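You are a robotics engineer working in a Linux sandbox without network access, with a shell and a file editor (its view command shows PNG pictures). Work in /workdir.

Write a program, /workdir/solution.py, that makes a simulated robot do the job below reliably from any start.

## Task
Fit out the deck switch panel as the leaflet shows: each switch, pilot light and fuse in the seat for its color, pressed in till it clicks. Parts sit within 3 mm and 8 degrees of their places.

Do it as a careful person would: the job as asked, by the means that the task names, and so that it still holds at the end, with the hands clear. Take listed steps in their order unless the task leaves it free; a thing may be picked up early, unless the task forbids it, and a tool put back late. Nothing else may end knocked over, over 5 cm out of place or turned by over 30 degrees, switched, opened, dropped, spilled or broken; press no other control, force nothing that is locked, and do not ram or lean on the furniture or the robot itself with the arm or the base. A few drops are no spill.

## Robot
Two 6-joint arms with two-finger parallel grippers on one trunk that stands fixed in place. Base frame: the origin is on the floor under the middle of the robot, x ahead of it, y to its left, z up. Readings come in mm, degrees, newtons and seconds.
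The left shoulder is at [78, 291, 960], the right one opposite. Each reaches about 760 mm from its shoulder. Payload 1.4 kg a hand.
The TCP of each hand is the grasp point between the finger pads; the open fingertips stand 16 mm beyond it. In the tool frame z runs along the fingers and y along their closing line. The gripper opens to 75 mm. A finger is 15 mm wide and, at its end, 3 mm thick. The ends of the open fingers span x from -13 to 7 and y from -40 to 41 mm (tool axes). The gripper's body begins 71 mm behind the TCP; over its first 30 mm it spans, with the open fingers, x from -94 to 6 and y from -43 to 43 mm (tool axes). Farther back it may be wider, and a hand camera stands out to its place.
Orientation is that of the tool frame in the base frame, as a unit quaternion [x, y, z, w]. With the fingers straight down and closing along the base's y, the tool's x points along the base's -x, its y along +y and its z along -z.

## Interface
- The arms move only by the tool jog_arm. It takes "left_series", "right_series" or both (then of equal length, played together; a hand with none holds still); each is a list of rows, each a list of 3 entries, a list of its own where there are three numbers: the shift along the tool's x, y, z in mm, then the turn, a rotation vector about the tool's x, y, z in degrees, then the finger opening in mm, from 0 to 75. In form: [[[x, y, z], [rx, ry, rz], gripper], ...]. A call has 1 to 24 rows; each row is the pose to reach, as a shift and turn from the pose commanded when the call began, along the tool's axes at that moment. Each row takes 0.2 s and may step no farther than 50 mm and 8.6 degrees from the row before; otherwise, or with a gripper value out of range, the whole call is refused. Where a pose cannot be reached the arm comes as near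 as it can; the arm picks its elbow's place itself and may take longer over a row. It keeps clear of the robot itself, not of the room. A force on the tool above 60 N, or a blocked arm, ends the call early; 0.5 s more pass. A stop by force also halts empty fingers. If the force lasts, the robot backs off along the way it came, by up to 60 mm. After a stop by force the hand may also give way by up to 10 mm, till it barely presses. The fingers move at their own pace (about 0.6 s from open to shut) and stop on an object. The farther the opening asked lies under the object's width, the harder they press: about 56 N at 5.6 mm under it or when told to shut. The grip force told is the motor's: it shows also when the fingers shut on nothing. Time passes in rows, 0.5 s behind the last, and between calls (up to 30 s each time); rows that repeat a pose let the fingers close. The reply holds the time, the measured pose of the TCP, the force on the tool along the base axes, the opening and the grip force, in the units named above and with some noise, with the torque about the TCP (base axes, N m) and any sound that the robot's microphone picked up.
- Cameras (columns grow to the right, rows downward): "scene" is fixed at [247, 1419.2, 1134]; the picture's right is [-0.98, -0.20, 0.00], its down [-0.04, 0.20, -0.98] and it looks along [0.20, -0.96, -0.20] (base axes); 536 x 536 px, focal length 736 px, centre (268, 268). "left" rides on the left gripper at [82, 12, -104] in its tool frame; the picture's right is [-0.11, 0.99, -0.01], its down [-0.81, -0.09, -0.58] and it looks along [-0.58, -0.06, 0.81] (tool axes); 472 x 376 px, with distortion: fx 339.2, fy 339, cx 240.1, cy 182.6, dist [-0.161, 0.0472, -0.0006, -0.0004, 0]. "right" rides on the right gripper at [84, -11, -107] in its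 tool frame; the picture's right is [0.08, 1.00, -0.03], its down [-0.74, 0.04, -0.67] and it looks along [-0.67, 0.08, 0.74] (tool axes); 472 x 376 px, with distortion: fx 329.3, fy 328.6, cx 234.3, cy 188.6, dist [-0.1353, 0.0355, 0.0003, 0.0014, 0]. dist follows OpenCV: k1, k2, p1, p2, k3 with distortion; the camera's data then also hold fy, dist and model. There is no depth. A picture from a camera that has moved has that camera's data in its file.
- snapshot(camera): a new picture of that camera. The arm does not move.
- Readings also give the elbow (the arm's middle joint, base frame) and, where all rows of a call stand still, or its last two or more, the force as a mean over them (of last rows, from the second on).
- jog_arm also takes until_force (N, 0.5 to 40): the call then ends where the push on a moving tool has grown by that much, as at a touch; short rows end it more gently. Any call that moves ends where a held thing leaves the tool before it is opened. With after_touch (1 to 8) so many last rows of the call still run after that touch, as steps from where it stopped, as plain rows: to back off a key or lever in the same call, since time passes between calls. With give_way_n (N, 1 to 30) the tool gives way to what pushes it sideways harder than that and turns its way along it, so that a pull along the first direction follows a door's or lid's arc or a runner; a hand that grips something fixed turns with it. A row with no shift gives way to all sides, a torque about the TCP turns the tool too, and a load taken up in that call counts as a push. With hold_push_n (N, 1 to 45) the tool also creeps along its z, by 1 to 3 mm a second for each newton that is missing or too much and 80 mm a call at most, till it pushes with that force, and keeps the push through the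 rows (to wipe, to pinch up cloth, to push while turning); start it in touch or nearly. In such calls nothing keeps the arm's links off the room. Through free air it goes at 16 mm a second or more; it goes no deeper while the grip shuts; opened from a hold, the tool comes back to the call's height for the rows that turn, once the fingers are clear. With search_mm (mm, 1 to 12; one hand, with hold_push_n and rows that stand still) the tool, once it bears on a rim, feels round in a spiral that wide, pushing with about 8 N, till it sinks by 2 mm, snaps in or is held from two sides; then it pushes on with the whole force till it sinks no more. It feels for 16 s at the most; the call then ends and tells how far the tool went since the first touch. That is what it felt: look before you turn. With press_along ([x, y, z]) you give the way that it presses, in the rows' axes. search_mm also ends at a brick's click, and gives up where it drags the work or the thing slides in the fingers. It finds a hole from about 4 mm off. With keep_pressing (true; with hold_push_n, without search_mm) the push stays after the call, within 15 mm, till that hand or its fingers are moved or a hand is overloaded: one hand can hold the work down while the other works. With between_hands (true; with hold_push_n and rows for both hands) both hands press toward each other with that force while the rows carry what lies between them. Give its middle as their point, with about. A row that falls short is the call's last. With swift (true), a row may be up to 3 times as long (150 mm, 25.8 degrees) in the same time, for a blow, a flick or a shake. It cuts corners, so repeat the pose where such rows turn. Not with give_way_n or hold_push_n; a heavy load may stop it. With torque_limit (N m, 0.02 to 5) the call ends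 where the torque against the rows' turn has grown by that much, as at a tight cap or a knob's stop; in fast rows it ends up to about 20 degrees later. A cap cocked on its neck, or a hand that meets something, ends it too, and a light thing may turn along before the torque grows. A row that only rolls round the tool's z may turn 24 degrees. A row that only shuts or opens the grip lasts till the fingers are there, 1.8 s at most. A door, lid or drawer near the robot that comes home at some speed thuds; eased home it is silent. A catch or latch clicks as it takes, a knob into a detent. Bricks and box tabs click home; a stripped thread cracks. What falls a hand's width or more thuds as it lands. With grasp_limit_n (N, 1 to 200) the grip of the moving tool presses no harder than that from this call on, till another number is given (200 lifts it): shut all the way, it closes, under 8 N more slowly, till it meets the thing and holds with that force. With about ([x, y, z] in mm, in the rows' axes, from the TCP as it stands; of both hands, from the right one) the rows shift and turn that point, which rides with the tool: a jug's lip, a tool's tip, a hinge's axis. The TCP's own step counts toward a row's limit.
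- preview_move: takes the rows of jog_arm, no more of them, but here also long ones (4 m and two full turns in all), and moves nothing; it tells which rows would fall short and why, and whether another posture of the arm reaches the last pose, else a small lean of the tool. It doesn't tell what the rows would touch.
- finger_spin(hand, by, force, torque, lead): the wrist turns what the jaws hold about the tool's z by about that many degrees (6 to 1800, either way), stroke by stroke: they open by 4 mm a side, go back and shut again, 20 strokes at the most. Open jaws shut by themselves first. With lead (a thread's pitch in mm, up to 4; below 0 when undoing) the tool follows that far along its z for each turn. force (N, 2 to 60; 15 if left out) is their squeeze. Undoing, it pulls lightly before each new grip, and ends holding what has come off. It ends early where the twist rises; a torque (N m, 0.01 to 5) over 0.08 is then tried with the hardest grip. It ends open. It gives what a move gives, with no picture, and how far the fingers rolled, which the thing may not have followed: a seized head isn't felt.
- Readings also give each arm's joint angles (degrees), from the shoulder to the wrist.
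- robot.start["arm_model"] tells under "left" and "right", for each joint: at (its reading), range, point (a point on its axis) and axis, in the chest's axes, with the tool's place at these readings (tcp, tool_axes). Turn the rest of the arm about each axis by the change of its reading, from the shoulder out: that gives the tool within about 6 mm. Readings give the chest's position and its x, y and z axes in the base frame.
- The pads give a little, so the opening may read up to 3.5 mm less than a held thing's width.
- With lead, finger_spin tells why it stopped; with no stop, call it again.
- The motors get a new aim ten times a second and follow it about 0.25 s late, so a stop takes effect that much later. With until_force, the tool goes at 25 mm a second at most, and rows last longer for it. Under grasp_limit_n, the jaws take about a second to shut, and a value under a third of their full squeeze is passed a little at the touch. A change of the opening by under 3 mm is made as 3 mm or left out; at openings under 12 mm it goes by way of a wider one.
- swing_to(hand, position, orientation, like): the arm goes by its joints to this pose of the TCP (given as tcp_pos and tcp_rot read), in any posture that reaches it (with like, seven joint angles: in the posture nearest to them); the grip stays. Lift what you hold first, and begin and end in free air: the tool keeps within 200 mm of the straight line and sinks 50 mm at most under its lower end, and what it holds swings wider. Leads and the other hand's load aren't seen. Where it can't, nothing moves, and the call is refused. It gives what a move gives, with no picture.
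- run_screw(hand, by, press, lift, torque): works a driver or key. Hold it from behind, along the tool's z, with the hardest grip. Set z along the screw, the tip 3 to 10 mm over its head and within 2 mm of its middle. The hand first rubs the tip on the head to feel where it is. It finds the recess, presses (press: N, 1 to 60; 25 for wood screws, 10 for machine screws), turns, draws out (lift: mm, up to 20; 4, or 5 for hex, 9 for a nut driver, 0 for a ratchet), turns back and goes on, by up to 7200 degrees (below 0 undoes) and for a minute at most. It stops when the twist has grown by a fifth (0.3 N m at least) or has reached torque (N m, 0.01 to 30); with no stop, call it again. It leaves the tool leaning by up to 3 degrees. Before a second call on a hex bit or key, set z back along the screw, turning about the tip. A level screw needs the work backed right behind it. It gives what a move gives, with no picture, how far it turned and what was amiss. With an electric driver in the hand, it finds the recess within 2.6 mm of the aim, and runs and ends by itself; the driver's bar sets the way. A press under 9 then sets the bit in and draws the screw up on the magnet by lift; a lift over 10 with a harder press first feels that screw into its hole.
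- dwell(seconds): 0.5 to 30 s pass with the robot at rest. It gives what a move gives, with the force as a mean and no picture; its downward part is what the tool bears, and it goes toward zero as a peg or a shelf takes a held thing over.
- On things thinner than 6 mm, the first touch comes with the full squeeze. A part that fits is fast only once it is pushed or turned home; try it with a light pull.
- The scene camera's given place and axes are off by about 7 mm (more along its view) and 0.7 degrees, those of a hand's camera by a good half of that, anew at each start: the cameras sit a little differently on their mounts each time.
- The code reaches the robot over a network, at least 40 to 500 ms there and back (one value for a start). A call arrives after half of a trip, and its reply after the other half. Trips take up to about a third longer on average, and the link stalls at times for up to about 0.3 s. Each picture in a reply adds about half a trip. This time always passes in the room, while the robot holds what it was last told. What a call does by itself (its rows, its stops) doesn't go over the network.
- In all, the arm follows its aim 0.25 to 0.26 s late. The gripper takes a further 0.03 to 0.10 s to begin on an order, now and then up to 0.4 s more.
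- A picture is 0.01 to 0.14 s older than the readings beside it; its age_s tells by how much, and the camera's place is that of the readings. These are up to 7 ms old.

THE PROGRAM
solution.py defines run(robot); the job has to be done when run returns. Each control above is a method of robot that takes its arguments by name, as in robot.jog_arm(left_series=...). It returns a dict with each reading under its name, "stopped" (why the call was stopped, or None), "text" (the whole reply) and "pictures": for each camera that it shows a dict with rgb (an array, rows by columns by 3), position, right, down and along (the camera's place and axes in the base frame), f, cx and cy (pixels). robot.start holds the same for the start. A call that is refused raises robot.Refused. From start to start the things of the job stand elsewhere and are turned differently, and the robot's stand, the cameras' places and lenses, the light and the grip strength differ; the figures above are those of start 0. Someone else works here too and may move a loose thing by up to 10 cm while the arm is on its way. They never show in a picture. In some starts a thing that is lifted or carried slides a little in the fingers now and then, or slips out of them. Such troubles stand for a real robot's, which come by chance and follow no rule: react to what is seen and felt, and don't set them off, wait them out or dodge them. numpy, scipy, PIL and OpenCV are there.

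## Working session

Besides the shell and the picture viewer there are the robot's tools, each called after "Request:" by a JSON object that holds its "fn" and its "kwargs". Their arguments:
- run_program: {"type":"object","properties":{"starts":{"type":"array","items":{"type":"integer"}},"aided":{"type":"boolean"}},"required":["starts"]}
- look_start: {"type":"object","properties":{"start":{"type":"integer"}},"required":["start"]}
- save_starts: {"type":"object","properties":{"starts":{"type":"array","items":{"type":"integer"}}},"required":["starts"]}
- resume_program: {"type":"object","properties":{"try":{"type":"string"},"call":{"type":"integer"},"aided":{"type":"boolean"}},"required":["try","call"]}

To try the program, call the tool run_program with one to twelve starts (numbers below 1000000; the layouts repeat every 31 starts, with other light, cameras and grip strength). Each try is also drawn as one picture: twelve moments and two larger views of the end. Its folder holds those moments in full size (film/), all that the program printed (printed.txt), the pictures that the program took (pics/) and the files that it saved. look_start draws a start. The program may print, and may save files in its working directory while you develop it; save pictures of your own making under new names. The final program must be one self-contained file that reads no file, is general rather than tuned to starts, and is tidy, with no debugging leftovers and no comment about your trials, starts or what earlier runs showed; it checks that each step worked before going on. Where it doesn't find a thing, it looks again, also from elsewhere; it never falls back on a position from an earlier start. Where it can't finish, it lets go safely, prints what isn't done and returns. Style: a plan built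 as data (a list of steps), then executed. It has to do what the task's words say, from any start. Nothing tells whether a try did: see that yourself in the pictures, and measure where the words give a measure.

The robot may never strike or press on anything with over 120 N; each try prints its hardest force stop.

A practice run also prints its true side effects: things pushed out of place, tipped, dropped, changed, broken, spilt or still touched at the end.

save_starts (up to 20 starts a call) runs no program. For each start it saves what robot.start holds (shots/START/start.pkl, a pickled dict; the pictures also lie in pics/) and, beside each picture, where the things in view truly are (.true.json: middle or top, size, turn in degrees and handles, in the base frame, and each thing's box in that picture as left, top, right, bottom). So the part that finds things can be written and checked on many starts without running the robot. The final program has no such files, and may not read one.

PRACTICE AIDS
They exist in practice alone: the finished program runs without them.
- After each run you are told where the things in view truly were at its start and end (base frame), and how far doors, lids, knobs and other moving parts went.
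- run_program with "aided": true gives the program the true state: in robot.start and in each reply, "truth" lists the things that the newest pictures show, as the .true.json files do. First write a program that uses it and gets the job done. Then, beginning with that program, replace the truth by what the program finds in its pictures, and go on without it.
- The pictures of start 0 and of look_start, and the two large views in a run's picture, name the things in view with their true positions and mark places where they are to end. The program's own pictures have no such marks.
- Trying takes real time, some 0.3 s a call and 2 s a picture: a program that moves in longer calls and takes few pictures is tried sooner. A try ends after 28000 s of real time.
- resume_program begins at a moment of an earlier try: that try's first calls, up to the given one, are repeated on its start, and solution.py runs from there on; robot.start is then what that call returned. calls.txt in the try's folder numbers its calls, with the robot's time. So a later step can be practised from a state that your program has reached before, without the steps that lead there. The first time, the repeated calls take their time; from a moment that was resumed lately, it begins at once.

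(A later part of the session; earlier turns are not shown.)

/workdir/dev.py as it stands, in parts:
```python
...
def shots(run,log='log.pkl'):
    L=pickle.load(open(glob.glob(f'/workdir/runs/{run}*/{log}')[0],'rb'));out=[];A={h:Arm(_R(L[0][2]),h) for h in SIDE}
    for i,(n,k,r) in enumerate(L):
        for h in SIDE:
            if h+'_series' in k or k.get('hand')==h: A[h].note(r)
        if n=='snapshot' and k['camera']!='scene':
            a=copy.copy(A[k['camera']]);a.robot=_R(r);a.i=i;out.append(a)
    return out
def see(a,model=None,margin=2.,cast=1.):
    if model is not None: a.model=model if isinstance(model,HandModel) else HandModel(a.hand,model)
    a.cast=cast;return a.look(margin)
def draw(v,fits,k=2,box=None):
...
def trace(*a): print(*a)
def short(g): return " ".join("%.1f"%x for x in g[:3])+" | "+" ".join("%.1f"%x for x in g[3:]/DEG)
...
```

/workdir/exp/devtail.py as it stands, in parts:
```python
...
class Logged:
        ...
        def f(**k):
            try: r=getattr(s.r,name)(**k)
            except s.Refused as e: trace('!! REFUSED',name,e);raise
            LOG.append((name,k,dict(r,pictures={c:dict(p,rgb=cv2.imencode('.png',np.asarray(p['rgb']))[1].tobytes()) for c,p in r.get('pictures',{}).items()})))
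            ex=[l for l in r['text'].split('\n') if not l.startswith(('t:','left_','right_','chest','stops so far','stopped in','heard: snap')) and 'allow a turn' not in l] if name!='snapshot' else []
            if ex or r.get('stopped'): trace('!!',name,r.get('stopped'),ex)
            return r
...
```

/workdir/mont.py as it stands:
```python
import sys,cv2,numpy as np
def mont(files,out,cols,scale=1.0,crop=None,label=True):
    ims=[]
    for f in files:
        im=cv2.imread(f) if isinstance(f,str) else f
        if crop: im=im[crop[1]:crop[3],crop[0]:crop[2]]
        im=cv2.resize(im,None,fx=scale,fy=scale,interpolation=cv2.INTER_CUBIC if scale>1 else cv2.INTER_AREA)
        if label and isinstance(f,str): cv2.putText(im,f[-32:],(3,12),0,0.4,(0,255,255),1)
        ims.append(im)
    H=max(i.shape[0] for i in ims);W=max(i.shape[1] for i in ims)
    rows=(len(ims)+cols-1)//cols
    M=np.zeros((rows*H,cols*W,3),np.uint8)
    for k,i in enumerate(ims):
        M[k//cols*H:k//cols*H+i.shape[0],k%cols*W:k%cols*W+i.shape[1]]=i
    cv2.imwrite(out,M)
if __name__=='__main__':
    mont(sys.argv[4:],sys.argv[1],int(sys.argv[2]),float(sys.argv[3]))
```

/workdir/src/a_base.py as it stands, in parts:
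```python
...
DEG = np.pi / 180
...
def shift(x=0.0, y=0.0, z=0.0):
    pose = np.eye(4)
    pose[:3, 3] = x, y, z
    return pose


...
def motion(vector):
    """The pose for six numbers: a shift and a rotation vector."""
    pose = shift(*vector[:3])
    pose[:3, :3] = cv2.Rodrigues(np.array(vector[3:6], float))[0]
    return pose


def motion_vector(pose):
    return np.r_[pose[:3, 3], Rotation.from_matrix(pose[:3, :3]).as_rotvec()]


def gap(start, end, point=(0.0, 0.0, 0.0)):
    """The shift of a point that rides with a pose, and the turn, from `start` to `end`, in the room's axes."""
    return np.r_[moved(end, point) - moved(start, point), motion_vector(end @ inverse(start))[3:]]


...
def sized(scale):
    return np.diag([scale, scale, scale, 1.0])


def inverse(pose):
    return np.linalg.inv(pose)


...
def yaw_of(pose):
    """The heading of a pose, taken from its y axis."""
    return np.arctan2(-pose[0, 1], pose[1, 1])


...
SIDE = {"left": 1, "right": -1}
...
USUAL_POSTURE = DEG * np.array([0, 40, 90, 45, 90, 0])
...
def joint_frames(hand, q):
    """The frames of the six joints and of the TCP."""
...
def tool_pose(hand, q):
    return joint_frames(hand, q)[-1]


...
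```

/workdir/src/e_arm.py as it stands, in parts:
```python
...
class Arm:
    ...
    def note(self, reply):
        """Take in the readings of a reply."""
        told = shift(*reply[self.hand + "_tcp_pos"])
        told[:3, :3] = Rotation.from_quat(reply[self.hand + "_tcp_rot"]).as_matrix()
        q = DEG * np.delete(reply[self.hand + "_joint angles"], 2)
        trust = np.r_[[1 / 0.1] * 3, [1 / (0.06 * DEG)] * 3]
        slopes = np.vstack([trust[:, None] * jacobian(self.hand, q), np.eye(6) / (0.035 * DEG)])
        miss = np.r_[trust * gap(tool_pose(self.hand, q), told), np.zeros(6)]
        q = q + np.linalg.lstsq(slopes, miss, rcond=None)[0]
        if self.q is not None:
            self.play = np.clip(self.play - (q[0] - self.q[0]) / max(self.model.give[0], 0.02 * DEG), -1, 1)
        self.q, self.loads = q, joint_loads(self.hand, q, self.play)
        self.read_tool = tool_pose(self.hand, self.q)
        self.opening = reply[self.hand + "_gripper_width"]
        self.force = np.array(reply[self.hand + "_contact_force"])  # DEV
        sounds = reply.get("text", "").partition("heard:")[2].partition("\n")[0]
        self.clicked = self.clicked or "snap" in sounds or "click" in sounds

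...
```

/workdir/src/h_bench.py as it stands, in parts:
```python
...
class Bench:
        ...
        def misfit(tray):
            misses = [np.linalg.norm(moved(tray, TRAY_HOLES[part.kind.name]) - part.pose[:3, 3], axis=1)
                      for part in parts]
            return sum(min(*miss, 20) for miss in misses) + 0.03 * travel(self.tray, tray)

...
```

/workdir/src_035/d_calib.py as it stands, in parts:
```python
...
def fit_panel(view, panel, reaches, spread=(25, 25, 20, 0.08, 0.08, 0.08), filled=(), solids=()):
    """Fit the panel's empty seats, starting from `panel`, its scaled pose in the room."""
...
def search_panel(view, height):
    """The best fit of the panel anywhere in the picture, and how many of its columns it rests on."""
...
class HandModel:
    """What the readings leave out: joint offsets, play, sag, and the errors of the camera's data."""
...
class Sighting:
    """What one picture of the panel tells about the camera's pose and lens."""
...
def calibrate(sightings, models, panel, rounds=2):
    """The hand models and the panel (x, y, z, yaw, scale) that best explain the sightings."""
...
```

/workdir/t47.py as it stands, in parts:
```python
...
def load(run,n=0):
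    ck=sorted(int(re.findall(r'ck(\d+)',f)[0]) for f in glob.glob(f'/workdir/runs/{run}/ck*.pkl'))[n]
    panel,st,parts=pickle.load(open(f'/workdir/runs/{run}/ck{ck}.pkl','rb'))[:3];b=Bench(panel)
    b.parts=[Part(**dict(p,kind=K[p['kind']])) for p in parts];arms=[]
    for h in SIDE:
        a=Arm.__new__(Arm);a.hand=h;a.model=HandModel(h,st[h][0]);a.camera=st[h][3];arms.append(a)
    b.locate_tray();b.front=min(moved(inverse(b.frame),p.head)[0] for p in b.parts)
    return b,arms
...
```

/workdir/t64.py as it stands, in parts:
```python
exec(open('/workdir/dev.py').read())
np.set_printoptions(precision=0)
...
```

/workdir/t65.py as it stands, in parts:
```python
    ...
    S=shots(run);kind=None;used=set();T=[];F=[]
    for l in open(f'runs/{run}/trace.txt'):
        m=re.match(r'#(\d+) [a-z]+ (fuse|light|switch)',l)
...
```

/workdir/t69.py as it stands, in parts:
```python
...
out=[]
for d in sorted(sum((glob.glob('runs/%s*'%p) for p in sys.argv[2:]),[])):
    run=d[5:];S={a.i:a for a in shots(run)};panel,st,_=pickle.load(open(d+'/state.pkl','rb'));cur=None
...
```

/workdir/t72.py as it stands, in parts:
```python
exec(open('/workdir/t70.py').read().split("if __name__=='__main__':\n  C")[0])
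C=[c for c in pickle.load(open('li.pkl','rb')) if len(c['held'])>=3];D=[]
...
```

```bash
cd /workdir && cat dev.py && python - <<'E'
import pickle
L=pickle.load(open('/workdir/runs/037_start150/log.pkl','rb'))
pickle.dump(L,open('/workdir/runs/037_start150/log_full.pkl','wb'))
pickle.dump(L[:420],open('/workdir/runs/037_start150/log.pkl','wb'))
E
grep -l "calibrate(" t*.py | tail
```

```text
import glob,pickle,sys,time,json
for _f in sorted(glob.glob('/workdir/src/[a-z]_*.py')): exec(compile(open(_f).read(),_f,'exec'))
from mont import mont
np.set_printoptions(precision=2,suppress=True,linewidth=200)
LAY=pickle.load(open('/workdir/layouts.pkl','rb'))
class _R:
    def __init__(s,r): s.start=r
    def snapshot(s,camera):
        p=s.start['pictures'][camera]
        if isinstance(p['rgb'],bytes): p=dict(p,rgb=cv2.imdecode(np.frombuffer(p['rgb'],np.uint8),1))
        return dict(s.start,pictures={camera:p})
    def dwell(s,seconds): return s.start
import copy
def shots(run,log='log.pkl'):
    L=pickle.load(open(glob.glob(f'/workdir/runs/{run}*/{log}')[0],'rb'));out=[];A={h:Arm(_R(L[0][2]),h) for h in SIDE}
    for i,(n,k,r) in enumerate(L):
        for h in SIDE:
            if h+'_series' in k or k.get('hand')==h: A[h].note(r)
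        if n=='snapshot' and k['camera']!='scene':
            a=copy.copy(A[k['camera']]);a.robot=_R(r);a.i=i;out.append(a)
    return out
def see(a,model=None,margin=2.,cast=1.):
    if model is not None: a.model=model if isinstance(model,HandModel) else HandModel(a.hand,model)
    a.cast=cast;return a.look(margin)
def draw(v,fits,k=2,box=None):
    im=cv2.resize(v.rgb[...,::-1].clip(0,255).astype(np.uint8),None,fx=k,fy=k,interpolation=cv2.INTER_CUBIC)
    for f in fits:
        if not hasattr(f,'debug'): continue
        rows,found,good,miss=f.debug
        for p,g in zip(v.project(moved(f.pose,rows[:,:3])),good):
            cv2.circle(im,tuple((((p+.5)*k-.5)*16).astype(int)),14,(0,255,0) if g else (255,0,255),-1,cv2.LINE_AA,4)
    if box is not None:
        c=np.array(box[:2])*k;im=cv2.getRectSubPix(im,(int(box[2]*k),int(box[3]*k)),(float(int(c[0])),float(int(c[1]))))
    return im[::-1,::-1].copy()
def trace(*a): print(*a)
def short(g): return " ".join("%.1f"%x for x in g[:3])+" | "+" ".join("%.1f"%x for x in g[3:]/DEG)
def cmdtrace(run,log='log.pkl',aim=None):
    L=pickle.load(open(f'/workdir/runs/{run}/{log}','rb'));aim=dict(aim or {});out=[]
    for i,(n,k,r) in enumerate(L):
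        if n=='swing_to':
            T=shift(*k['position']);T[:3,:3]=Rotation.from_quat(k['orientation']).as_matrix();aim[k['hand']]=T
        if n=='jog_arm':
            h='left' if 'left_series' in k else 'right';row=k[h+'_series'][-1];aim[h]=aim[h]@motion(np.r_[row[0],np.radians(row[1])])
            T=shift(*r[h+'_tcp_pos']);T[:3,:3]=Rotation.from_quat(r[h+'_tcp_rot']).as_matrix()
            out.append((i,h,len(k[h+'_series']),joint_angles(h,aim[h])[0],joint_angles(h,T)[0],T,r))
    return out
t16.py
t19.py
t24.py
t27.py
t4.py
```

```bash
cd /workdir && cat > t74.py <<'E'
exec(open('/workdir/dev.py').read())
def replay(run,show=False):
    S=shots(run);end=[int(l.split()[0][1:]) for l in open(f'runs/{run}/trace.txt') if ' panel [' in l][0];S=[a for a in S if a.i<=end]
    models={h:HandModel(h) for h in SIDE};sightings=[];panel=None;ims=[]
    for h in SIDE:
        n=0;found=False
        for a in [a for a in S if a.hand==h]:
            if not found:
                view=see(a,models[h],5);fit,col=search_panel(view,785 if panel is None else panel[2])
                if col<6: continue
                found=True
                if panel is None:
                    pose=view.pose@fit.pose;panel=np.r_[pose[:3,3],yaw_of(pose),np.linalg.norm(pose[:3,0])]
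            else:
                rough=n<5;view=see(a,models[h],5 if rough else 3)
                fit=max((fit_panel(view,Bench(panel).panel@shift(*o),(14,10,6,4,2,2)) for o in itertools.product((-12,0,12) if rough else (0,),repeat=2)),key=lambda f:f.matched-.5*f.seen)
            g=gap(Bench(panel).frame,view.pose@fit.pose@sized(1/np.linalg.norm(fit.pose[:3,0])))
            if fit.share>.75 and fit.matched>80:
                sightings.append(Sighting(h,view,fit));sightings[-1].i=a.i;n+=1;models,panel=calibrate(sightings,models,panel,2+n//12)
            if show: print(a.i,h,'%.2f %d'%(fit.share,fit.matched),short(g),'chi %.1f'%np.linalg.norm(sightings[-1].misfit(models[h],panel)),panel,(a.q/DEG).round())
            ims.append(draw(view,[fit],1))
    return sightings,models,panel,ims
if __name__=='__main__':
    s,m,p,ims=replay(sys.argv[1],True)
    print([(x.i,round(float(np.linalg.norm(x.misfit(m[x.hand],p))),1)) for x in s])
    for h in SIDE: print(((m[h].values-HandModel.USUAL)/HandModel.SPREAD).round(1))
    mont(ims[19:25],'v/a.png',3)
E
python t74.py 037_start150 | tail -26
```

```text
41 left 1.00 435 0.3 1.0 -0.3 | 0.1 -0.0 0.1 chi 2.5 [566.01  64.98 787.23  -0.04   1.01] [ 27.  49.  75.  19. 107.  22.]
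43 left 0.98 488 0.6 0.2 -0.0 | -0.0 -0.1 0.1 chi 2.5 [566.06  65.01 787.34  -0.04   1.01] [ 28.  14. 124.   5. 107.  23.]
45 left 0.92 375 -0.1 -0.2 -0.1 | 0.1 0.1 -0.1 chi 2.5 [566.04  65.   787.37  -0.04   1.01] [  4.  26. 114.  10.  61. -36.]
47 left 0.99 459 0.0 0.0 -0.5 | 0.0 -0.0 0.1 chi 2.2 [566.08  65.01 787.36  -0.04   1.01] [ 31.  35.  87.  33. 104.  29.]
52 right 0.99 329 49.7 37.2 1.7 | 4.3 -6.4 -0.5 chi 1.5 [568.44  64.66 787.35  -0.04   1.01] [39. 51. 46. 65. 99. 27.]
54 right 0.95 408 -9.6 -8.0 -3.0 | -0.5 -0.2 0.4 chi 2.1 [568.99  59.71 784.46  -0.04   1.01] [36. 36. 90. 17. 84. -9.]
57 right 0.59 280 -17.6 3.7 -9.3 | 0.4 1.6 -1.0 chi 2.1 [568.99  59.71 784.46  -0.04   1.01] [ 56.  52.  56.  58. 132.  81.]
59 right 0.88 330 -5.1 0.3 -1.0 | -0.6 0.3 0.1 chi 7.9 [567.35  60.38 783.07  -0.05   1.01] [ 37.  15. 129. -13. 100.  11.]
61 right 0.87 401 -9.8 3.0 -6.0 | 0.3 0.8 -0.0 chi 6.5 [571.77  62.61 779.3   -0.03   1.01] [ 54.  41.  85.  21. 125.  49.]
64 right 0.89 457 9.3 4.3 0.1 | 0.1 -0.3 0.1 chi 5.7 [573.5   66.37 782.43  -0.03   1.02] [ 18.  45.  72.  28.  57. -46.]
66 right 0.94 435 -10.2 8.6 -1.4 | -0.5 -0.0 0.4 chi 9.4 [568.85  64.54 782.82  -0.04   1.02] [ 26.  16. 117.   7.  61. -37.]
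68 right 0.95 458 -4.6 -1.2 -1.7 | -0.2 0.0 -0.1 chi 7.6 [570.81  65.03 783.65  -0.04   1.02] [ 45.  48.  64.  33. 101.  20.]
70 right 0.94 313 5.0 -0.1 -0.3 | 0.0 -0.2 0.0 chi 5.9 [569.49  65.61 783.81  -0.04   1.02] [ 35.  51.  69.  17.  66. -30.]
72 right 0.95 492 -0.1 1.8 0.5 | -0.1 0.0 -0.2 chi 5.8 [569.57  65.59 783.79  -0.04   1.02] [ 41.  28. 103.   1. 102.  13.]
74 right 0.89 414 -2.4 1.7 -2.1 | -0.1 0.2 0.0 chi 7.1 [569.39  65.96 783.9   -0.04   1.02] [ 24.  31. 105.  -3.  75. -18.]
76 right 0.98 458 -5.9 -0.9 -0.5 | -0.0 0.1 0.2 chi 10.2 [568.71  65.25 784.26  -0.04   1.02] [ 27.  30.  93.  27.  69. -41.]
79 right 0.97 456 -2.2 -2.0 -0.2 | -0.0 0.1 -0.3 chi 6.3 [567.69  65.23 784.41  -0.04   1.01] [ 59.  58.  54.  38. 126.  54.]
81 right 0.95 484 1.1 0.6 1.2 | 0.0 -0.1 -0.1 chi 4.5 [567.94  65.05 784.71  -0.04   1.01] [ 49.  26. 102.  15. 122.  43.]
83 right 0.97 411 -1.1 0.8 -1.2 | -0.1 0.1 0.0 chi 3.5 [568.59  65.3  784.94  -0.04   1.01] [ 42.  48.  75.   8. 103.  15.]
85 right 0.97 428 6.2 -2.5 0.9 | 0.4 -0.1 0.1 chi 12.5 [568.88  66.25 785.86  -0.04   1.01] [ 31.  49.  61.  39.  70. -38.]
87 right 0.98 452 -2.5 0.3 0.2 | -0.1 -0.1 -0.0 chi 5.4 [568.54  66.18 786.43  -0.04   1.01] [ 33.  18. 111.  15.  83. -13.]
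89 right 0.97 494 -0.5 2.0 0.2 | -0.1 0.1 0.1 chi 6.2 [568.25  66.   786.72  -0.04   1.01] [ 31.  11. 125.  -4.  79. -12.]
91 right 0.99 401 -1.8 -2.4 -0.7 | -0.0 -0.2 -0.0 chi 5.9 [568.11  66.01 786.98  -0.04   1.01] [ 51.  45.  66.  42. 114.  50.]
[(5, 2.7), (7, 2.1), (10, 6.6), (13, 4.7), (15, 3.9), (18, 4.2), (21, 2.7), (24, 1.5), (26, 2.1), (28, 2.5), (30, 2.3), (33, 5.3), (35, 3.0), (37, 3.2), (39, 2.9), (41, 2.8), (43, 2.5), (45, 2.5), (47, 2.2), (52, 23.5), (54, 6.7), (59, 8.8), (61, 5.4), (64, 14.5), (66, 7.0), (68, 5.8), (70, 7.3), (72, 4.7), (74, 5.8), (76, 10.5), (79, 6.5), (81, 5.4), (83, 4.6), (85, 14.1), (87, 5.2), (89, 6.2), (91, 5.9)]
[ 0.5  0.5  0.7 -0.8 -0.1 -0.7 -0.2 -0.4 -0.1  0.3  0.2  0.5  0.9 -2.7 -0.9 -0.1  0.   0.2  0.1 -0.3  0.5 -0.2  0.8  0.5 -0.1  0.3 -0.5]
[ 1.5 -0.3 -3.2  3.7  0.3  0.1  0.6  1.  -0.4 -1.1  1.4  0.6  1.4  3.   0.2  0.2 -0.2  0.  -1.6 -0.3  1.1  0.3 -0.8 -0.5  0.1  3.3  1.4]
```

View /workdir/v/a.png

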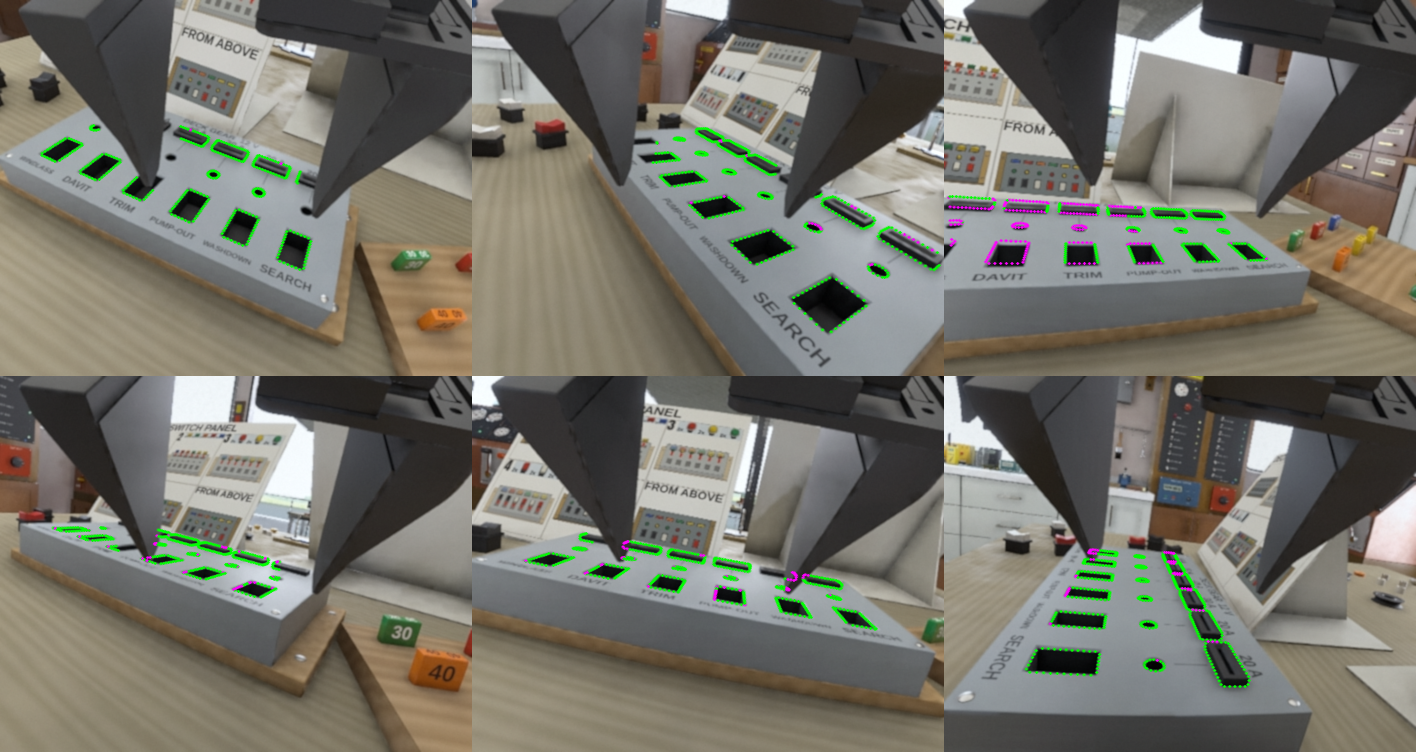

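```bash
cd /workdir && cat > t75.py <<'E'
exec(open('/workdir/t74.py').read().split("if __name__")[0])
from multiprocessing import Pool
def one(d):
    run=d[5:];s,m,p,_=replay(run)
    L=pickle.load(open(d+'/log.pkl','rb'));dirs={}
    last={h:None for h in SIDE};dq={h:np.zeros(6) for h in SIDE}
    for i,(n,k,r) in enumerate(L[:130]):
        for h in SIDE:
            if h+'_joint angles' in r:
                q=np.delete(r[h+'_joint angles'],2)
                if last[h] is not None: dq[h]=np.where(np.abs(q-last[h])>.5,q-last[h],dq[h])
                last[h]=q
        dirs[i]={h:dq[h].copy() for h in SIDE}
    return run,[dict(vars(x),dq=dirs[x.i][x.hand]) for x in s],{h:m[h].values for h in m},p
if __name__=='__main__':
    with Pool(8) as P: R=P.map(one,sorted(sum((glob.glob('runs/%s*'%p) for p in ('032','035','037')),[])))
    pickle.dump(R,open('cal.pkl','wb'))
E
nproc; time OMP_NUM_THREADS=1 python t75.py
cat > t76.py <<'E'
exec(open('/workdir/dev.py').read())
R=pickle.load(open('cal.pkl','rb'))
np.set_printoptions(precision=1,linewidth=220)
V=np.array([(r[2][h]-HandModel.USUAL)/HandModel.SPREAD for r in R for h in SIDE]);print(V.mean(0));print(V.std(0));print(np.abs(V).max(0))
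for r in R:
    S=[Sighting.__new__(Sighting) for _ in r[1]];[vars(s).update(d) for s,d in zip(S,r[1])]
    print(r[0][9:],*['%.1f/%.1f'%tuple(np.percentile([np.linalg.norm(s.misfit(HandModel(h,r[2][h]),r[3])) for s in S if s.hand==h],[50,100]))+' '+str((r[2][h][3:6]/DEG).round(1)) for h in SIDE])
E
python t76.py
```

```text
2
[-0.2  0.2 -0.   0.1 -0.1 -0.1  0.1 -0.1 -0.1 -0.2  0.7 -0.3  0.4 -0.6 -0.2 -0.2 -0.1  0.1 -0.2 -0.5  0.5 -0.   0.  -0.   0.   0.   0. ]
[0.7 0.4 0.6 0.9 0.7 1.  0.3 0.3 0.3 0.5 0.5 0.7 0.7 1.4 0.5 0.5 0.5 0.1 0.4 0.2 0.3 0.1 0.4 0.2 0.2 0.7 0.6]
[1.8 1.5 3.2 3.7 1.8 2.7 0.7 1.  0.7 1.3 2.  1.6 2.  3.5 1.5 1.4 1.2 0.4 1.7 1.1 1.1 0.5 0.8 0.5 0.4 3.3 1.4]
124 2.5/5.4 [ 0.7  0.  -0.4] 2.5/4.5 [ 0.7 -1.1  2.5]
131 3.3/6.5 [-3.3  2.7  1.1] 2.7/5.6 [-1.   1.2  1. ]
133 1.9/5.3 [-2.9 -0.2  0.2] 2.2/4.6 [-1.9 -0.6 -3.8]
134 2.9/6.5 [0.3 0.1 4.4] 2.9/5.7 [-0.2 -2.2 -1.6]
135 2.5/4.8 [4.1 0.2 1.9] 2.4/13.3 [-4.2 -0.6 -6.1]
137 2.3/6.2 [ 2.9 -0.   2.3] 3.9/6.4 [-1.8  0.2 -2.7]
138 2.5/5.0 [-1.6 -1.4  1. ] 2.7/5.3 [ 0.3  0.5 -3.6]
139 2.9/11.2 [-3.   0.3  1.9] 2.4/4.1 [-1.3  0.  -0.8]
140 2.7/5.9 [0.6 0.8 1.8] 2.3/4.2 [ 3.4 -1.2 -1.6]
141 2.5/5.6 [ 0.4 -0.  -2.9] 3.0/5.0 [ 1.8 -0.7  1.3]
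142 2.0/3.0 [ 3.2 -1.4  1. ] 2.8/6.3 [-2.   2.5  1.8]
143 2.7/5.3 [-1.6 -1.1  1.5] 2.3/4.2 [-1.8  1.5 -0.4]
125 2.9/7.2 [-1.6  0.2 -2. ] 2.4/4.1 [ 2.6 -1.9 -5.2]
126 2.5/6.0 [-0.7 -0.   0.6] 2.2/4.6 [-2.  -0.1  1.2]
127 2.3/4.6 [ 0.2  0.4 -1.3] 2.0/4.9 [-0.3  0.9 -1.7]
128 2.2/3.6 [ 2.   0.2 -1.5] 2.2/4.1 [-0.7  0.1 -2.1]
129 2.6/5.3 [3.5 1.6 0.4] 3.0/5.6 [-2.  -1.8  0.8]
130 3.2/6.7 [ 4.9  0.2 -2.8] 3.1/5.0 [-1.7 -0.7 -1. ]
132 2.6/5.3 [0.2 0.8 1.6] 2.3/4.8 [ 0.1  1.4 -3.2]
136 2.0/3.7 [-0.7 -2.3 -0.9] 2.3/4.0 [ 1.9 -2.3  5.1]
144 2.5/4.1 [ 0.9 -1.6  4.2] 2.6/4.5 [3.7 2.  0.2]
145 2.3/4.9 [ 0.2  2.2 -4.8] 2.4/4.1 [-0.5 -1.6  0.1]
146 2.5/5.2 [ 0.7 -1.9 -1. ] 2.4/4.1 [-0.6 -3.6  2.2]
147 3.2/7.8 [ 1.4  0.3 -2.3] 2.4/5.2 [-0.2 -0.1  0. ]
1001 2.4/3.7 [-2.8 -0.2 -0.1] 2.2/3.2 [-1.9 -0.7 -4. ]
145 2.2/4.1 [ 0.2  2.2 -4.8] 2.4/4.1 [-0.5 -1.6  0.1]
148 2.8/5.9 [-0.4 -0.5 -0.1] 2.5/5.4 [ 0.  -1.5 -2.7]
149 2.2/4.9 [ 2.8 -0.8  1.5] 1.8/4.2 [-1.7 -1.3  0.6]
150 2.7/6.6 [-1.9 -0.2 -1.6] 6.3/23.5 [9.3 0.5 0.2]
151 2.2/3.3 [ 3.5 -1.  -0. ] 2.9/6.0 [ 0.1  0.1 -1.5]
152 2.4/4.5 [-1.2  0.1  6.7] 2.5/5.8 [ 2.3 -2.   0.8]
153 2.8/5.3 [ 2.9  2.4 -1.6] 2.8/3.9 [-0.1  0.7 -0.2]
154 2.2/5.3 [ 0.3 -0.2 -0.4] 3.6/5.6 [-1.9 -2.5  5.6]
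54321 2.7/7.9 [-2.8 -0.1 -0.2] 2.7/4.5 [-1.9 -0.6 -3.8]
777777 2.5/3.8 [ 3.2 -1.4  0.4] 1.9/4.3 [-1.9  2.4  1.7]
999999 2.5/5.6 [-1.6  0.2 -2.1] 2.8/5.0 [ 2.6 -1.8 -4.6]
real	5m16.955s
user	10m19.363s
sys	0m2.644s
```

```bash
cd /workdir && cat > t77.py <<'E'
exec(open('/workdir/dev.py').read())
from scipy.optimize import least_squares
R=pickle.load(open('cal.pkl','rb'))
np.set_printoptions(precision=1,linewidth=220)
def load(r):
    S=[Sighting.__new__(Sighting) for _ in r[1]];[vars(s).update(d) for s,d in zip(S,r[1])];return S
FE={}
for j in range(6):
    FE['gain%d'%j]=(j,lambda s,j=j:(s.q[j]-USUAL_POSTURE[j])/(30*DEG))
    FE['dir%d'%j]=(j,lambda s,j=j:np.sign(s.dq[j]))
    FE['quad%d'%j]=(j,lambda s,j=j:((s.q[j]-USUAL_POSTURE[j])/(30*DEG))**2)
    if j: FE['sgn%d'%j]=(j,lambda s,j=j:np.sign(s.loads[j]))
class Ext(HandModel):
    extra=0
    def correction(s,q,loads): return s.foot@tool_pose(s.hand,q+s.offsets+s.give*loads+s.extra)@inverse(tool_pose(s.hand,q))
def fit(S,h,panel,feats,v0,loose=1,fixpanel=(1,1,1,.003,.003)):
    n=len(HandModel.SPREAD)
    def res(x):
        m=Ext(h,HandModel.USUAL+x[:n]*HandModel.SPREAD);p=panel+x[n:n+5]*fixpanel;out=[]
        for s in S:
            m.extra=np.zeros(6)
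            for f,c in zip(feats,x[n+5:]): m.extra[FE[f][0]]+=c*DEG*FE[f][1](s)
            out.append(s.misfit(m,p))
        return np.r_[np.concatenate(out),x[:n]/loose,x[n:n+5],x[n+5:]/3]
    r=least_squares(res,np.r_[(v0-HandModel.USUAL)/HandModel.SPREAD,np.zeros(5+len(feats))],max_nfev=6)
    return 2*r.cost,r.x[:n],r.x[n:n+5],r.x[n+5:],np.linalg.norm(r.fun[:11*len(S)].reshape(-1,11),axis=1)
if __name__=='__main__':
    r=[r for r in R if r[0].endswith('150')][0];h='right';S=[s for s in load(r) if s.hand==h];panel=r[3].copy();panel[:3]=566.1,65,787.4
    for loose in (1,5): print(*fit(S,h,panel,[],r[2][h],loose))
    for f in FE:
        c=fit(S,h,panel,[f],r[2][h]);print(f,round(c[0]),c[3],end='; ')
    print()
    for s in S: print(s.i,(s.q/DEG).round(),s.dq.round(),s.loads)
E
python t77.py
```

```text
1551.3714460559936 [ 1.4  0.  -3.2  3.8  0.3  0.1  0.5  1.6 -1.1 -2.   1.3  0.8  0.3  2.9  0.4  0.3 -0.2 -0.  -1.3 -0.3  1.   0.3 -1.8 -0.6  1.3  4.6  0.8] [ 0.6  0.2 -0.4 -0.   2.1] [] [17.7  7.5 10.1  5.6 12.2  7.2  7.9  6.9  5.7  7.6 11.6  7.3  5.9  5.3 13.2  6.2  7.3  7.1]
1457.8965951067119 [ 1.4  1.1 -2.4  3.9  0.3  0.2  0.4  2.9 -7.  -2.1  3.6  0.5  0.8  2.9  0.4  1.  -1.1  0.  -1.5 -0.3  1.5  0.3 -3.1 -0.2  0.1  7.3 -1. ] [ 0.   0.  -0.   0.   1.5] [] [17.2  7.4  9.9  5.5 12.1  6.8  7.6  7.3  5.9  8.2 11.9  7.2  5.8  5.1 13.   6.1  7.1  7.3]
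gain0 1537 [0.2]; dir0 1551 [-0.]; quad0 1526 [0.1]; gain1 1537 [0.3]; dir1 1550 [-0.]; quad1 1549 [0.1]; sgn1 1551 [-0.2]; gain2 1508 [-0.3]; dir2 1541 [0.]; quad2 1508 [0.1]; sgn2 1550 [-0.5]; gain3 1519 [0.3]; dir3 1551 [-0.]; quad3 1545 [0.1]; sgn3 1541 [2.4]; gain4 1551 [-0.1]; dir4 1535 [-0.1]; quad4 1534 [-0.1]; sgn4 1505 [0.2]; gain5 1455 [-0.3]; dir5 1532 [-0.1]; quad5 1549 [-0.]; sgn5 1551 [0.]; 
52 [39. 51. 46. 65. 99. 27.] [  3.  12. -19.   6.   8.   2.] [-1.  10.9  5.1  0.5 -0.1  0. ]
54 [36. 36. 90. 17. 84. -9.] [ -2. -15.  43. -48. -15. -36.] [1.  9.8 5.3 1.  0.  0. ]
59 [ 37.  15. 129. -13. 100.  11.] [-19. -37.  73. -71. -32. -70.] [ 1.   6.8  4.8  1.2 -0.1  0. ]
61 [ 54.  41.  85.  21. 125.  49.] [ 17.  26. -44.  33.  24.  37.] [-1.  10.1  5.2  0.8 -0.3  0. ]
64 [ 18.  45.  72.  28.  57. -46.] [-36.   4. -13.   8. -67. -95.] [ 1.  10.7  5.4  0.9  0.3  0. ]
66 [ 26.  16. 117.   7.  61. -37.] [  8. -29.  46. -21.   4.   9.] [-1.   7.2  5.1  1.   0.2  0. ]
68 [ 45.  48.  64.  33. 101.  20.] [ 19.  32. -54.  26.  40.  57.] [-1.  11.1  5.5  0.9 -0.1  0. ]
70 [ 35.  51.  69.  17.  66. -30.] [-10.   3.   6. -16. -35. -49.] [ 1.  11.4  5.5  1.1  0.2  0. ]
72 [ 41.  28. 103.   1. 102.  13.] [  6. -23.  33. -15.  36.  43.] [-1.   8.9  5.4  1.2 -0.1  0. ]
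74 [ 24.  31. 105.  -3.  75. -18.] [-17.   4.   3.  -4. -28. -32.] [1.  9.  5.1 1.1 0.1 0. ]
76 [ 27.  30.  93.  27.  69. -41.] [  3.  -2. -12.  30.  -5. -23.] [-1.   8.9  5.2  0.8  0.2  0. ]
79 [ 59.  58.  54.  38. 126.  54.] [ 32.  28. -39.  10.  56.  95.] [-1.  11.7  5.4  0.7 -0.3  0. ]
81 [ 49.  26. 102.  15. 122.  43.] [-10. -31.  48. -23.  -4. -11.] [ 1.   8.5  5.2  0.9 -0.3  0. ]
83 [ 42.  48.  75.   8. 103.  15.] [ -7.  21. -27.  -7. -18. -28.] [ 1.  11.2  5.6  1.2 -0.1  0. ]
85 [ 31.  49.  61.  39.  70. -38.] [-12.   1. -14.  31. -33. -52.] [ 1.  11.1  5.4  0.8  0.2  0. ]
87 [ 33.  18. 111.  15.  83. -13.] [  3. -31.  49. -24.  13.  25.] [-1.   7.5  5.2  1.   0.1  0. ]
89 [ 31.  11. 125.  -4.  79. -12.] [ -2.  -7.  14. -19.  -3.   1.] [1.  6.6 5.2 1.2 0.1 0. ]
91 [ 51.  45.  66.  42. 114.  50.] [ 20.  34. -59.  47.  34.  62.] [-1.  10.6  5.3  0.7 -0.2  0. ]
```

```bash
cd /workdir && cat > t78.py <<'E'
exec(open('/workdir/t77.py').read().split("if __name__")[0])
def links(hand,q):
    F=joint_frames(hand,q);return [F[0]]+[inverse(a)@b for a,b in zip(F,F[1:])]
class Ext2(HandModel):
    def correction(s,q,loads):
        T=s.foot
        for k,l in enumerate(links(s.hand,q+s.offsets+s.give*loads)):
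            T=T@l
            if k in s.ins: T=T@s.ins[k]
        return T@inverse(tool_pose(s.hand,q))
def fit2(S,h,panel,ks,v0,fixpanel=(1,1,1,.003,.003)):
    n=len(HandModel.SPREAD);U=np.r_[[5.]*3,[3*DEG]*3]
    def res(x):
        m=Ext2(h,HandModel.USUAL+x[:n]*HandModel.SPREAD);p=panel+x[n:n+5]*fixpanel;m.ins={k:motion(v*U) for k,v in zip(ks,x[n+5:].reshape(-1,6))}
        return np.r_[np.concatenate([s.misfit(m,p) for s in S]),x]
    r=least_squares(res,np.r_[(v0-HandModel.USUAL)/HandModel.SPREAD,np.zeros(5+6*len(ks))],max_nfev=8)
    return round(2*r.cost),r.x[:n],r.x[n+5:].reshape(-1,6)*[5,5,5,3,3,3]
if __name__=='__main__':
    r=[r for r in R if r[0].endswith('150')][0];h='right';S=[s for s in load(r) if s.hand==h];panel=r[3].copy();panel[:3]=566.1,65,787.4
    for k in range(7): print(k,*fit2(S,h,panel,[k],r[2][h]))
    for s in S[:8]:
        cam=Bench(panel).panel@inverse(sized(panel[4])@s.pose);rt=tool_pose(h,s.q);tt=cam@inverse(inverse(rt)@s.read_pose)
        print(s.i,short(motion_vector(inverse(rt)@tt)),'  ',short(gap(rt,tt)),'  ',short(motion_vector(inverse(rt)@s.read_pose)))
E
python t78.py
```

```text
0 1391 [-0.5 -0.4 -3.9  3.8  0.4  0.1  0.2  0.9 -0.7 -2.   1.4 -0.2  0.4  2.6  0.6 -0.2 -0.1 -0.  -1.3 -0.3  0.9  0.2 -2.7  0.7  0.6  4.1  0.4] [[ -2.6 -14.    5.2   0.4   0.7   1.4]]
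1 1091 [ 0.5 -0.1 -3.1  3.8 -0.4 -0.1  0.5  2.  -0.7 -2.6  1.3 -0.   1.1  2.6  0.7  0.4  0.4 -0.1 -1.4 -0.4  0.7  0.2 -3.3  2.4  1.2  3.9  0.5] [[-0.  -4.3 -2.6 -0.7 -0.1 -1. ]]
2 1136 [ 2.2 -0.1 -2.2  2.7  0.5 -0.1  1.3  1.6 -0.8 -2.2  1.8 -0.1  0.9  2.4  0.4  0.7  0.7 -0.  -1.2 -0.4  0.8  0.4 -1.5  2.9 -0.9  3.8  0. ] [[-14.  -11.8  -4.2   0.2   2.4   0.8]]
3 1361 [ 1.8 -0.1 -4.3  2.5  1.   0.1  0.3  1.6 -1.2 -3.   1.9 -0.  -0.4  3.2  0.5 -0.3 -0.1 -0.1 -1.5 -0.3  1.   0.2  0.2  1.5 -0.8  3.9  0.7] [[ -4.5 -15.1  -5.6  -1.6   4.1   0.1]]
4 1483 [ 1.4 -0.8 -3.3  4.  -0.2  0.1  0.6  1.9 -0.8 -2.  -1.8  0.6  1.4  1.7  1.   0.4 -0.1 -0.  -1.4 -0.3  1.1  0.3 -2.7 -0.3  1.3  4.1  1.1] [[-2.3 -0.   5.2  0.9 -0.6 -0.1]]
5 1545 [ 1.4  0.1 -3.2  3.8  0.3  0.2  0.4  1.5 -1.1 -2.   1.4  0.4  0.2  1.   0.1  0.2 -0.1 -0.  -1.4 -0.3  0.9  0.2 -1.8 -0.5  1.3  4.5  0.8] [[-4.2  1.9  5.9 -0.   0.2 -0.4]]
6 1545 [ 1.4  0.1 -3.2  3.8  0.3  0.3  0.4  1.5 -1.1 -2.   1.3  0.4  0.2  1.  -0.2  0.2 -0.1 -0.1 -1.4 -0.2  0.9  0.2 -1.8 -0.5  1.3  4.6  0.8] [[-3.7  1.6  5.9  0.   0.3 -0.6]]
52 13.0 -15.8 10.8 | 3.4 7.1 -1.4    -5.7 -16.9 -14.7 | -4.8 6.3 0.2    84.1 -8.8 -102.8 | -27.4 -28.8 76.0
54 16.1 -8.9 14.5 | -1.3 7.4 0.7    4.1 -9.3 -21.2 | -4.4 6.1 0.0    84.1 -8.7 -103.0 | -27.5 -28.8 76.1
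59 14.5 -13.6 19.1 | 1.0 6.9 -1.3    9.5 -10.1 -23.9 | -4.0 5.8 0.3    84.2 -8.9 -102.8 | -27.4 -28.8 76.0
61 -1.3 -24.0 20.5 | 4.5 3.7 -4.3    14.5 -23.3 -15.6 | -6.0 4.0 0.1    84.3 -8.7 -102.9 | -27.4 -28.8 76.0
64 13.6 14.1 11.3 | -4.8 4.5 4.3    -11.9 2.5 -19.1 | -2.3 7.5 -0.0    84.3 -8.9 -103.1 | -27.5 -28.9 76.1
66 17.5 -1.5 10.1 | -4.0 4.8 3.8    1.6 -5.3 -19.5 | -2.9 6.7 -0.1    84.3 -8.8 -102.8 | -27.5 -28.8 76.1
68 8.9 -20.6 15.2 | 2.3 7.1 -1.6    9.6 -17.3 -18.6 | -5.3 5.5 0.2    84.2 -8.5 -102.8 | -27.5 -28.8 76.1
70 20.6 6.2 9.9 | -3.6 6.4 3.1    -6.2 -4.8 -22.3 | -4.7 6.5 0.1    84.3 -8.8 -103.0 | -27.5 -28.9 76.1
```

```bash
cd /workdir && cat > t79.py <<'E'
exec(open('/workdir/t78.py').read().split("if __name__=='__main__':\n    r=")[0])
L=pickle.load(open('runs/037_start150/log.pkl','rb'))
print({k:v for k,v in L[0][2].items() if 'chest' in k})
r=[r for r in R if r[0].endswith('150')][0];h='right';S=[s for s in load(r) if s.hand==h];panel=r[3].copy();panel[:3]=566.1,65,787.4
for s in S[:3]: print(s.q/DEG,L[s.i][2]['right_joint angles'])
for hh in SIDE: print({k:v for k,v in L[0][2]['pictures'][hh].items() if k in('f','fy','cx','cy','dist','model')})
print(fit2(S,h,panel,[0,1,2,3,4,5],r[2][h]))
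print(panel[3:]*100)
for s in S: print(s.i,np.linalg.lstsq(np.vstack([s.slopes,np.diag(np.r_[np.zeros(6),.1,.1,.1,.1,20])]),np.r_[s.wanted,np.zeros(11)],rcond=None)[0][6:]*[1,1,1,1,1000]+s.lens*[1,1,1,1,1000])
E
python t79.py
```

```text
{'chest position': [0.0, -0.2, 959.9], 'chest axes': [[1.0, -0.0003, 0.0], [0.0003, 1.0, 0.0], [0.0, 0.0, 1.0]]}Traceback (most recent call last):
  File "/workdir/t79.py", line 5, in <module>
    for s in S[:3]: print(s.q/DEG,L[s.i][2]['right_joint angles'])
                                  ~~~~~~~~~^^^^^^^^^^^^^^^^^^^^^^
KeyError: 'right_joint angles'
```

```bash
cd /workdir && sed -i "s/L\[s.i\]\[2\]\['right_joint angles'\]/L[s.i-1][2]['right_joint angles']/" t79.py && python t79.py
```

```text
{'chest position': [0.0, -0.2, 959.9], 'chest axes': [[1.0, -0.0003, 0.0], [0.0003, 1.0, 0.0], [0.0, 0.0, 1.0]]}
[38.5 51.3 46.4 64.6 99.  27.1] [38.5, 51.3, 0.0, 46.4, 64.6, 99.0, 27.1]
[36.4 36.2 89.7 17.  84.4 -9. ] [36.4, 36.2, 0.0, 89.7, 17.0, 84.4, -9.0]
[ 36.7  14.7 129.5 -12.9 100.4  11.4] [36.6, 14.7, 0.0, 129.5, -12.9, 100.4, 11.4]
{'f': 297.7, 'cx': 247.2, 'cy': 197.4, 'fy': 297.6, 'dist': array([-0.1,  0. ,  0. , -0. ,  0. ]), 'model': 'radial'}
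{'f': 295.7, 'cx': 231.3, 'cy': 199.0, 'fy': 296.0, 'dist': array([-0.1,  0. , -0. ,  0. ,  0. ]), 'model': 'radial'}
(898, array([-0.6, -1. , -0.7,  2.2,  1.1, -0.4,  1.2,  1.1, -0.8, -3.7, -0.8, -0.1,  0.8,  0.8,  0.2,  0.1, -0. , -0.1, -1.6, -0.4,  0.7,  0.3,  0.1,  0.8, -1. ,  2.2,  0.3]), array([[-8.6, -4.1, -8.2, -0.5,  0.8,  2.4],
       [ 0.8, -3.7, -2.5,  0.4, -0.3, -1. ],
       [-3.7, -3.7, -1.7,  0.5, -1.8,  0.9],
       [-1.6, -3.6, -1.9, -0.4,  4.7,  0.2],
       [-1.4, -1.6,  1.3, -2.1, -0.6,  0.5],
       [-7.5, -0.3,  1.2, -0.1,  0.5,  0.5]]))
[ -4.4 101.4]
52 [-2.7 -6.1 -0.8  2.8  7.1]
54 [-0.5 -5.8 -0.3  3.  -1.3]
59 [ -2.2 -33.7   0.2   3.8  20. ]
61 [  1.  -21.9   0.3   5.6  12.9]
64 [  0.1 -11.5   1.9   2.9   4.2]
66 [ 0.5 -7.6 -4.4 -5.7  3.9]
68 [ 0.5  0.7 -1.9 -1.   3.2]
70 [ 1.4 -1.8 -1.   2.3  1.4]
72 [ -0.1 -16.1  -0.3   3.8   1.3]
74 [-2.4 -9.7 -0.5  0.6 15.2]
76 [ -3.4 -13.7   0.5  -2.7  -2.6]
79 [  2.4 -18.5   0.4   6.8   0.9]
81 [ -0.8 -16.8  -1.1  -1.4  -3.6]
83 [ 0.5 -8.1 -0.5  3.6  1.3]
85 [-1.5 -8.7 -2.6 -3.2  4.7]
87 [ -4.  -16.2  -2.   -1.6   7.2]
89 [ -1.5 -21.4  -5.1   1.9   7.1]
91 [ -0.2 -12.5   0.5   5.9   6.6]
```

```bash
cd /workdir && cat > t80.py <<'E'
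exec(open('/workdir/t78.py').read().split("if __name__=='__main__':\n    r=")[0])
def lens(s): return (np.linalg.lstsq(np.vstack([s.slopes,np.diag(np.r_[np.zeros(6),.1,.1,.1,.1,20])]),np.r_[s.wanted,np.zeros(11)],rcond=None)[0][6:]+s.lens)[:4]
for r in R[-10:]: print(r[0],[np.median([lens(s) for s in load(r) if s.hand==h],axis=0) for h in SIDE])
r=[r for r in R if r[0].endswith('150')][0];h='right';S=[s for s in load(r) if s.hand==h];panel=r[3].copy();panel[:3]=566.1,65,787.4
def resid(s,m,p):
    cam=Bench(p).panel@inverse(sized(p[4])@s.pose);ex=m.correction(s.q,s.loads)@s.read_pose@m.mount
    return gap(Bench(p).frame,ex@inverse(cam)@Bench(p).frame)
for drop in ([],[52],[52,54],[52,64,76,85]):
    T=[s for s in S if s.i not in drop];c=fit(T,h,panel,[],r[2][h],2);print(drop,round(c[0]),c[1]*HandModel.SPREAD/np.r_[[DEG]*11,1,1,1,[DEG]*3,[1]*8,DEG,DEG])
m=HandModel(h,HandModel.USUAL+c[1]*HandModel.SPREAD);p=panel+c[2]*(1,1,1,.003,.003)
for s in S: print(s.i,short(resid(s,m,p)),(s.q/DEG).round(),round(s.q[1:4].sum()/DEG))
E
python t80.py
```

```text
037_start148 [array([ 0.4, -0.7, -0.7,  2.1]), array([ 0.2, -5.4, -0.9,  1. ])]
037_start149 [array([ 0.2,  0.9, -0.5,  1. ]), array([ 0.8,  0.6, -0.9,  0.2])]
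037_start150 [array([ 0.8, -0.6, -0.6,  1.5]), array([ -0.4, -12. ,  -0.5,   2.5])]
037_start151 [array([ 0.7,  1.1, -1.1,  1.4]), array([-0.9, -6.6, -1.5, -0.1])]
037_start152 [array([ 0.1, -0.4,  0. ,  0.8]), array([-0. , -2.7, -1.1,  1.1])]
037_start153 [array([ 0.5, -0.9, -1.1,  2. ]), array([-0.4, -6. , -1.5,  0.2])]
037_start154 [array([ 0.2,  0.4, -0.4,  0.9]), array([ -0.8, -11.1,  -1.5,  -1.3])]
037_start54321 [array([ 0.7,  2.2, -0.4,  1.5]), array([-1.4, -7.5, -1.5,  0.6])]
037_start777777 [array([ 0.1,  0. , -0. ,  0.9]), array([ 0.6, -0.6, -0.9,  0.6])]
037_start999999 [array([-0.2, -3. , -1.1,  0.4]), array([ 0.5, -3.8, -0.9,  0.7])]
[] 1486 [ 0.6  0.4 -1.9  9.6  0.6  0.2  0.   0.  -0.1 -0.3  0.5  2.6  2.4 10.2  0.2  0.2 -0.1  0.  -4.4 -0.6  2.7  0.  -6.8 -1.2  2.2  1.6 -0.1]
[52] 950 [ 0.8 -0.4 -2.3  9.6  0.6  0.6  0.1  0.   0.   0.1  0.9  1.6 13.9  9.6 -0.1  0.  -0.3 -0.1 -6.3 -0.7  2.3  0.  -2.2 -3.4 -6.5  0.8  0.4]
[52, 54] 884 [ 0.8 -0.3 -2.4  9.7  0.6  0.5  0.1  0.   0.   0.1  1.   1.9 14.6  9.9 -0.1 -0.  -0.3  0.  -7.3 -0.5  2.5  0.  -2.5 -3.7 -7.1  0.8  0.5]
[52, 64, 76, 85] 432 [ 0.9  0.2 -1.3  8.3  0.4  0.5  0.  -0.   0.   0.1  0.7  1.8 10.1  9.2 -0.1 -0.2 -0.3  0.2 -6.5 -0.7  2.6  0.  -0.8 -1.2 -5.   0.9  0.4]
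52 15.1 -0.8 3.2 | 0.0 -0.6 0.1 [39. 51. 46. 65. 99. 27.] 162
54 -1.8 2.1 2.5 | -0.1 -0.1 0.3 [36. 36. 90. 17. 84. -9.] 143
59 0.5 0.4 0.6 | -0.3 0.2 0.1 [ 37.  15. 129. -13. 100.  11.] 131
61 0.4 1.4 -0.2 | -0.0 0.4 0.1 [ 54.  41.  85.  21. 125.  49.] 147
64 6.4 -0.4 1.2 | 0.0 -0.1 0.3 [ 18.  45.  72.  28.  57. -46.] 145
66 -2.3 -0.6 0.8 | -0.3 0.0 0.0 [ 26.  16. 117.   7.  61. -37.] 141
68 -0.1 0.4 0.7 | -0.2 -0.2 -0.0 [ 45.  48.  64.  33. 101.  20.] 144
70 3.3 -0.2 2.0 | 0.3 -0.2 0.1 [ 35.  51.  69.  17.  66. -30.] 137
72 0.4 0.5 1.6 | -0.2 -0.0 -0.1 [ 41.  28. 103.   1. 102.  13.] 132
74 -0.6 0.6 -0.3 | -0.2 0.1 0.0 [ 24.  31. 105.  -3.  75. -18.] 134
76 -2.4 0.5 1.2 | 0.0 -0.2 0.2 [ 27.  30.  93.  27.  69. -41.] 150
79 -1.0 -0.7 0.8 | -0.1 0.2 -0.2 [ 59.  58.  54.  38. 126.  54.] 150
81 1.7 -0.3 1.4 | -0.1 -0.0 -0.1 [ 49.  26. 102.  15. 122.  43.] 143
83 -0.9 0.8 -0.2 | -0.1 0.1 0.0 [ 42.  48.  75.   8. 103.  15.] 131
85 7.3 -0.5 1.8 | 0.4 -0.3 0.1 [ 31.  49.  61.  39.  70. -38.] 149
87 -0.5 0.5 1.1 | -0.1 -0.2 0.0 [ 33.  18. 111.  15.  83. -13.] 143
89 -0.3 0.2 0.7 | -0.1 0.1 0.0 [ 31.  11. 125.  -4.  79. -12.] 132
91 0.3 -1.2 0.1 | -0.1 -0.2 0.0 [ 51.  45.  66.  42. 114.  50.] 154
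```

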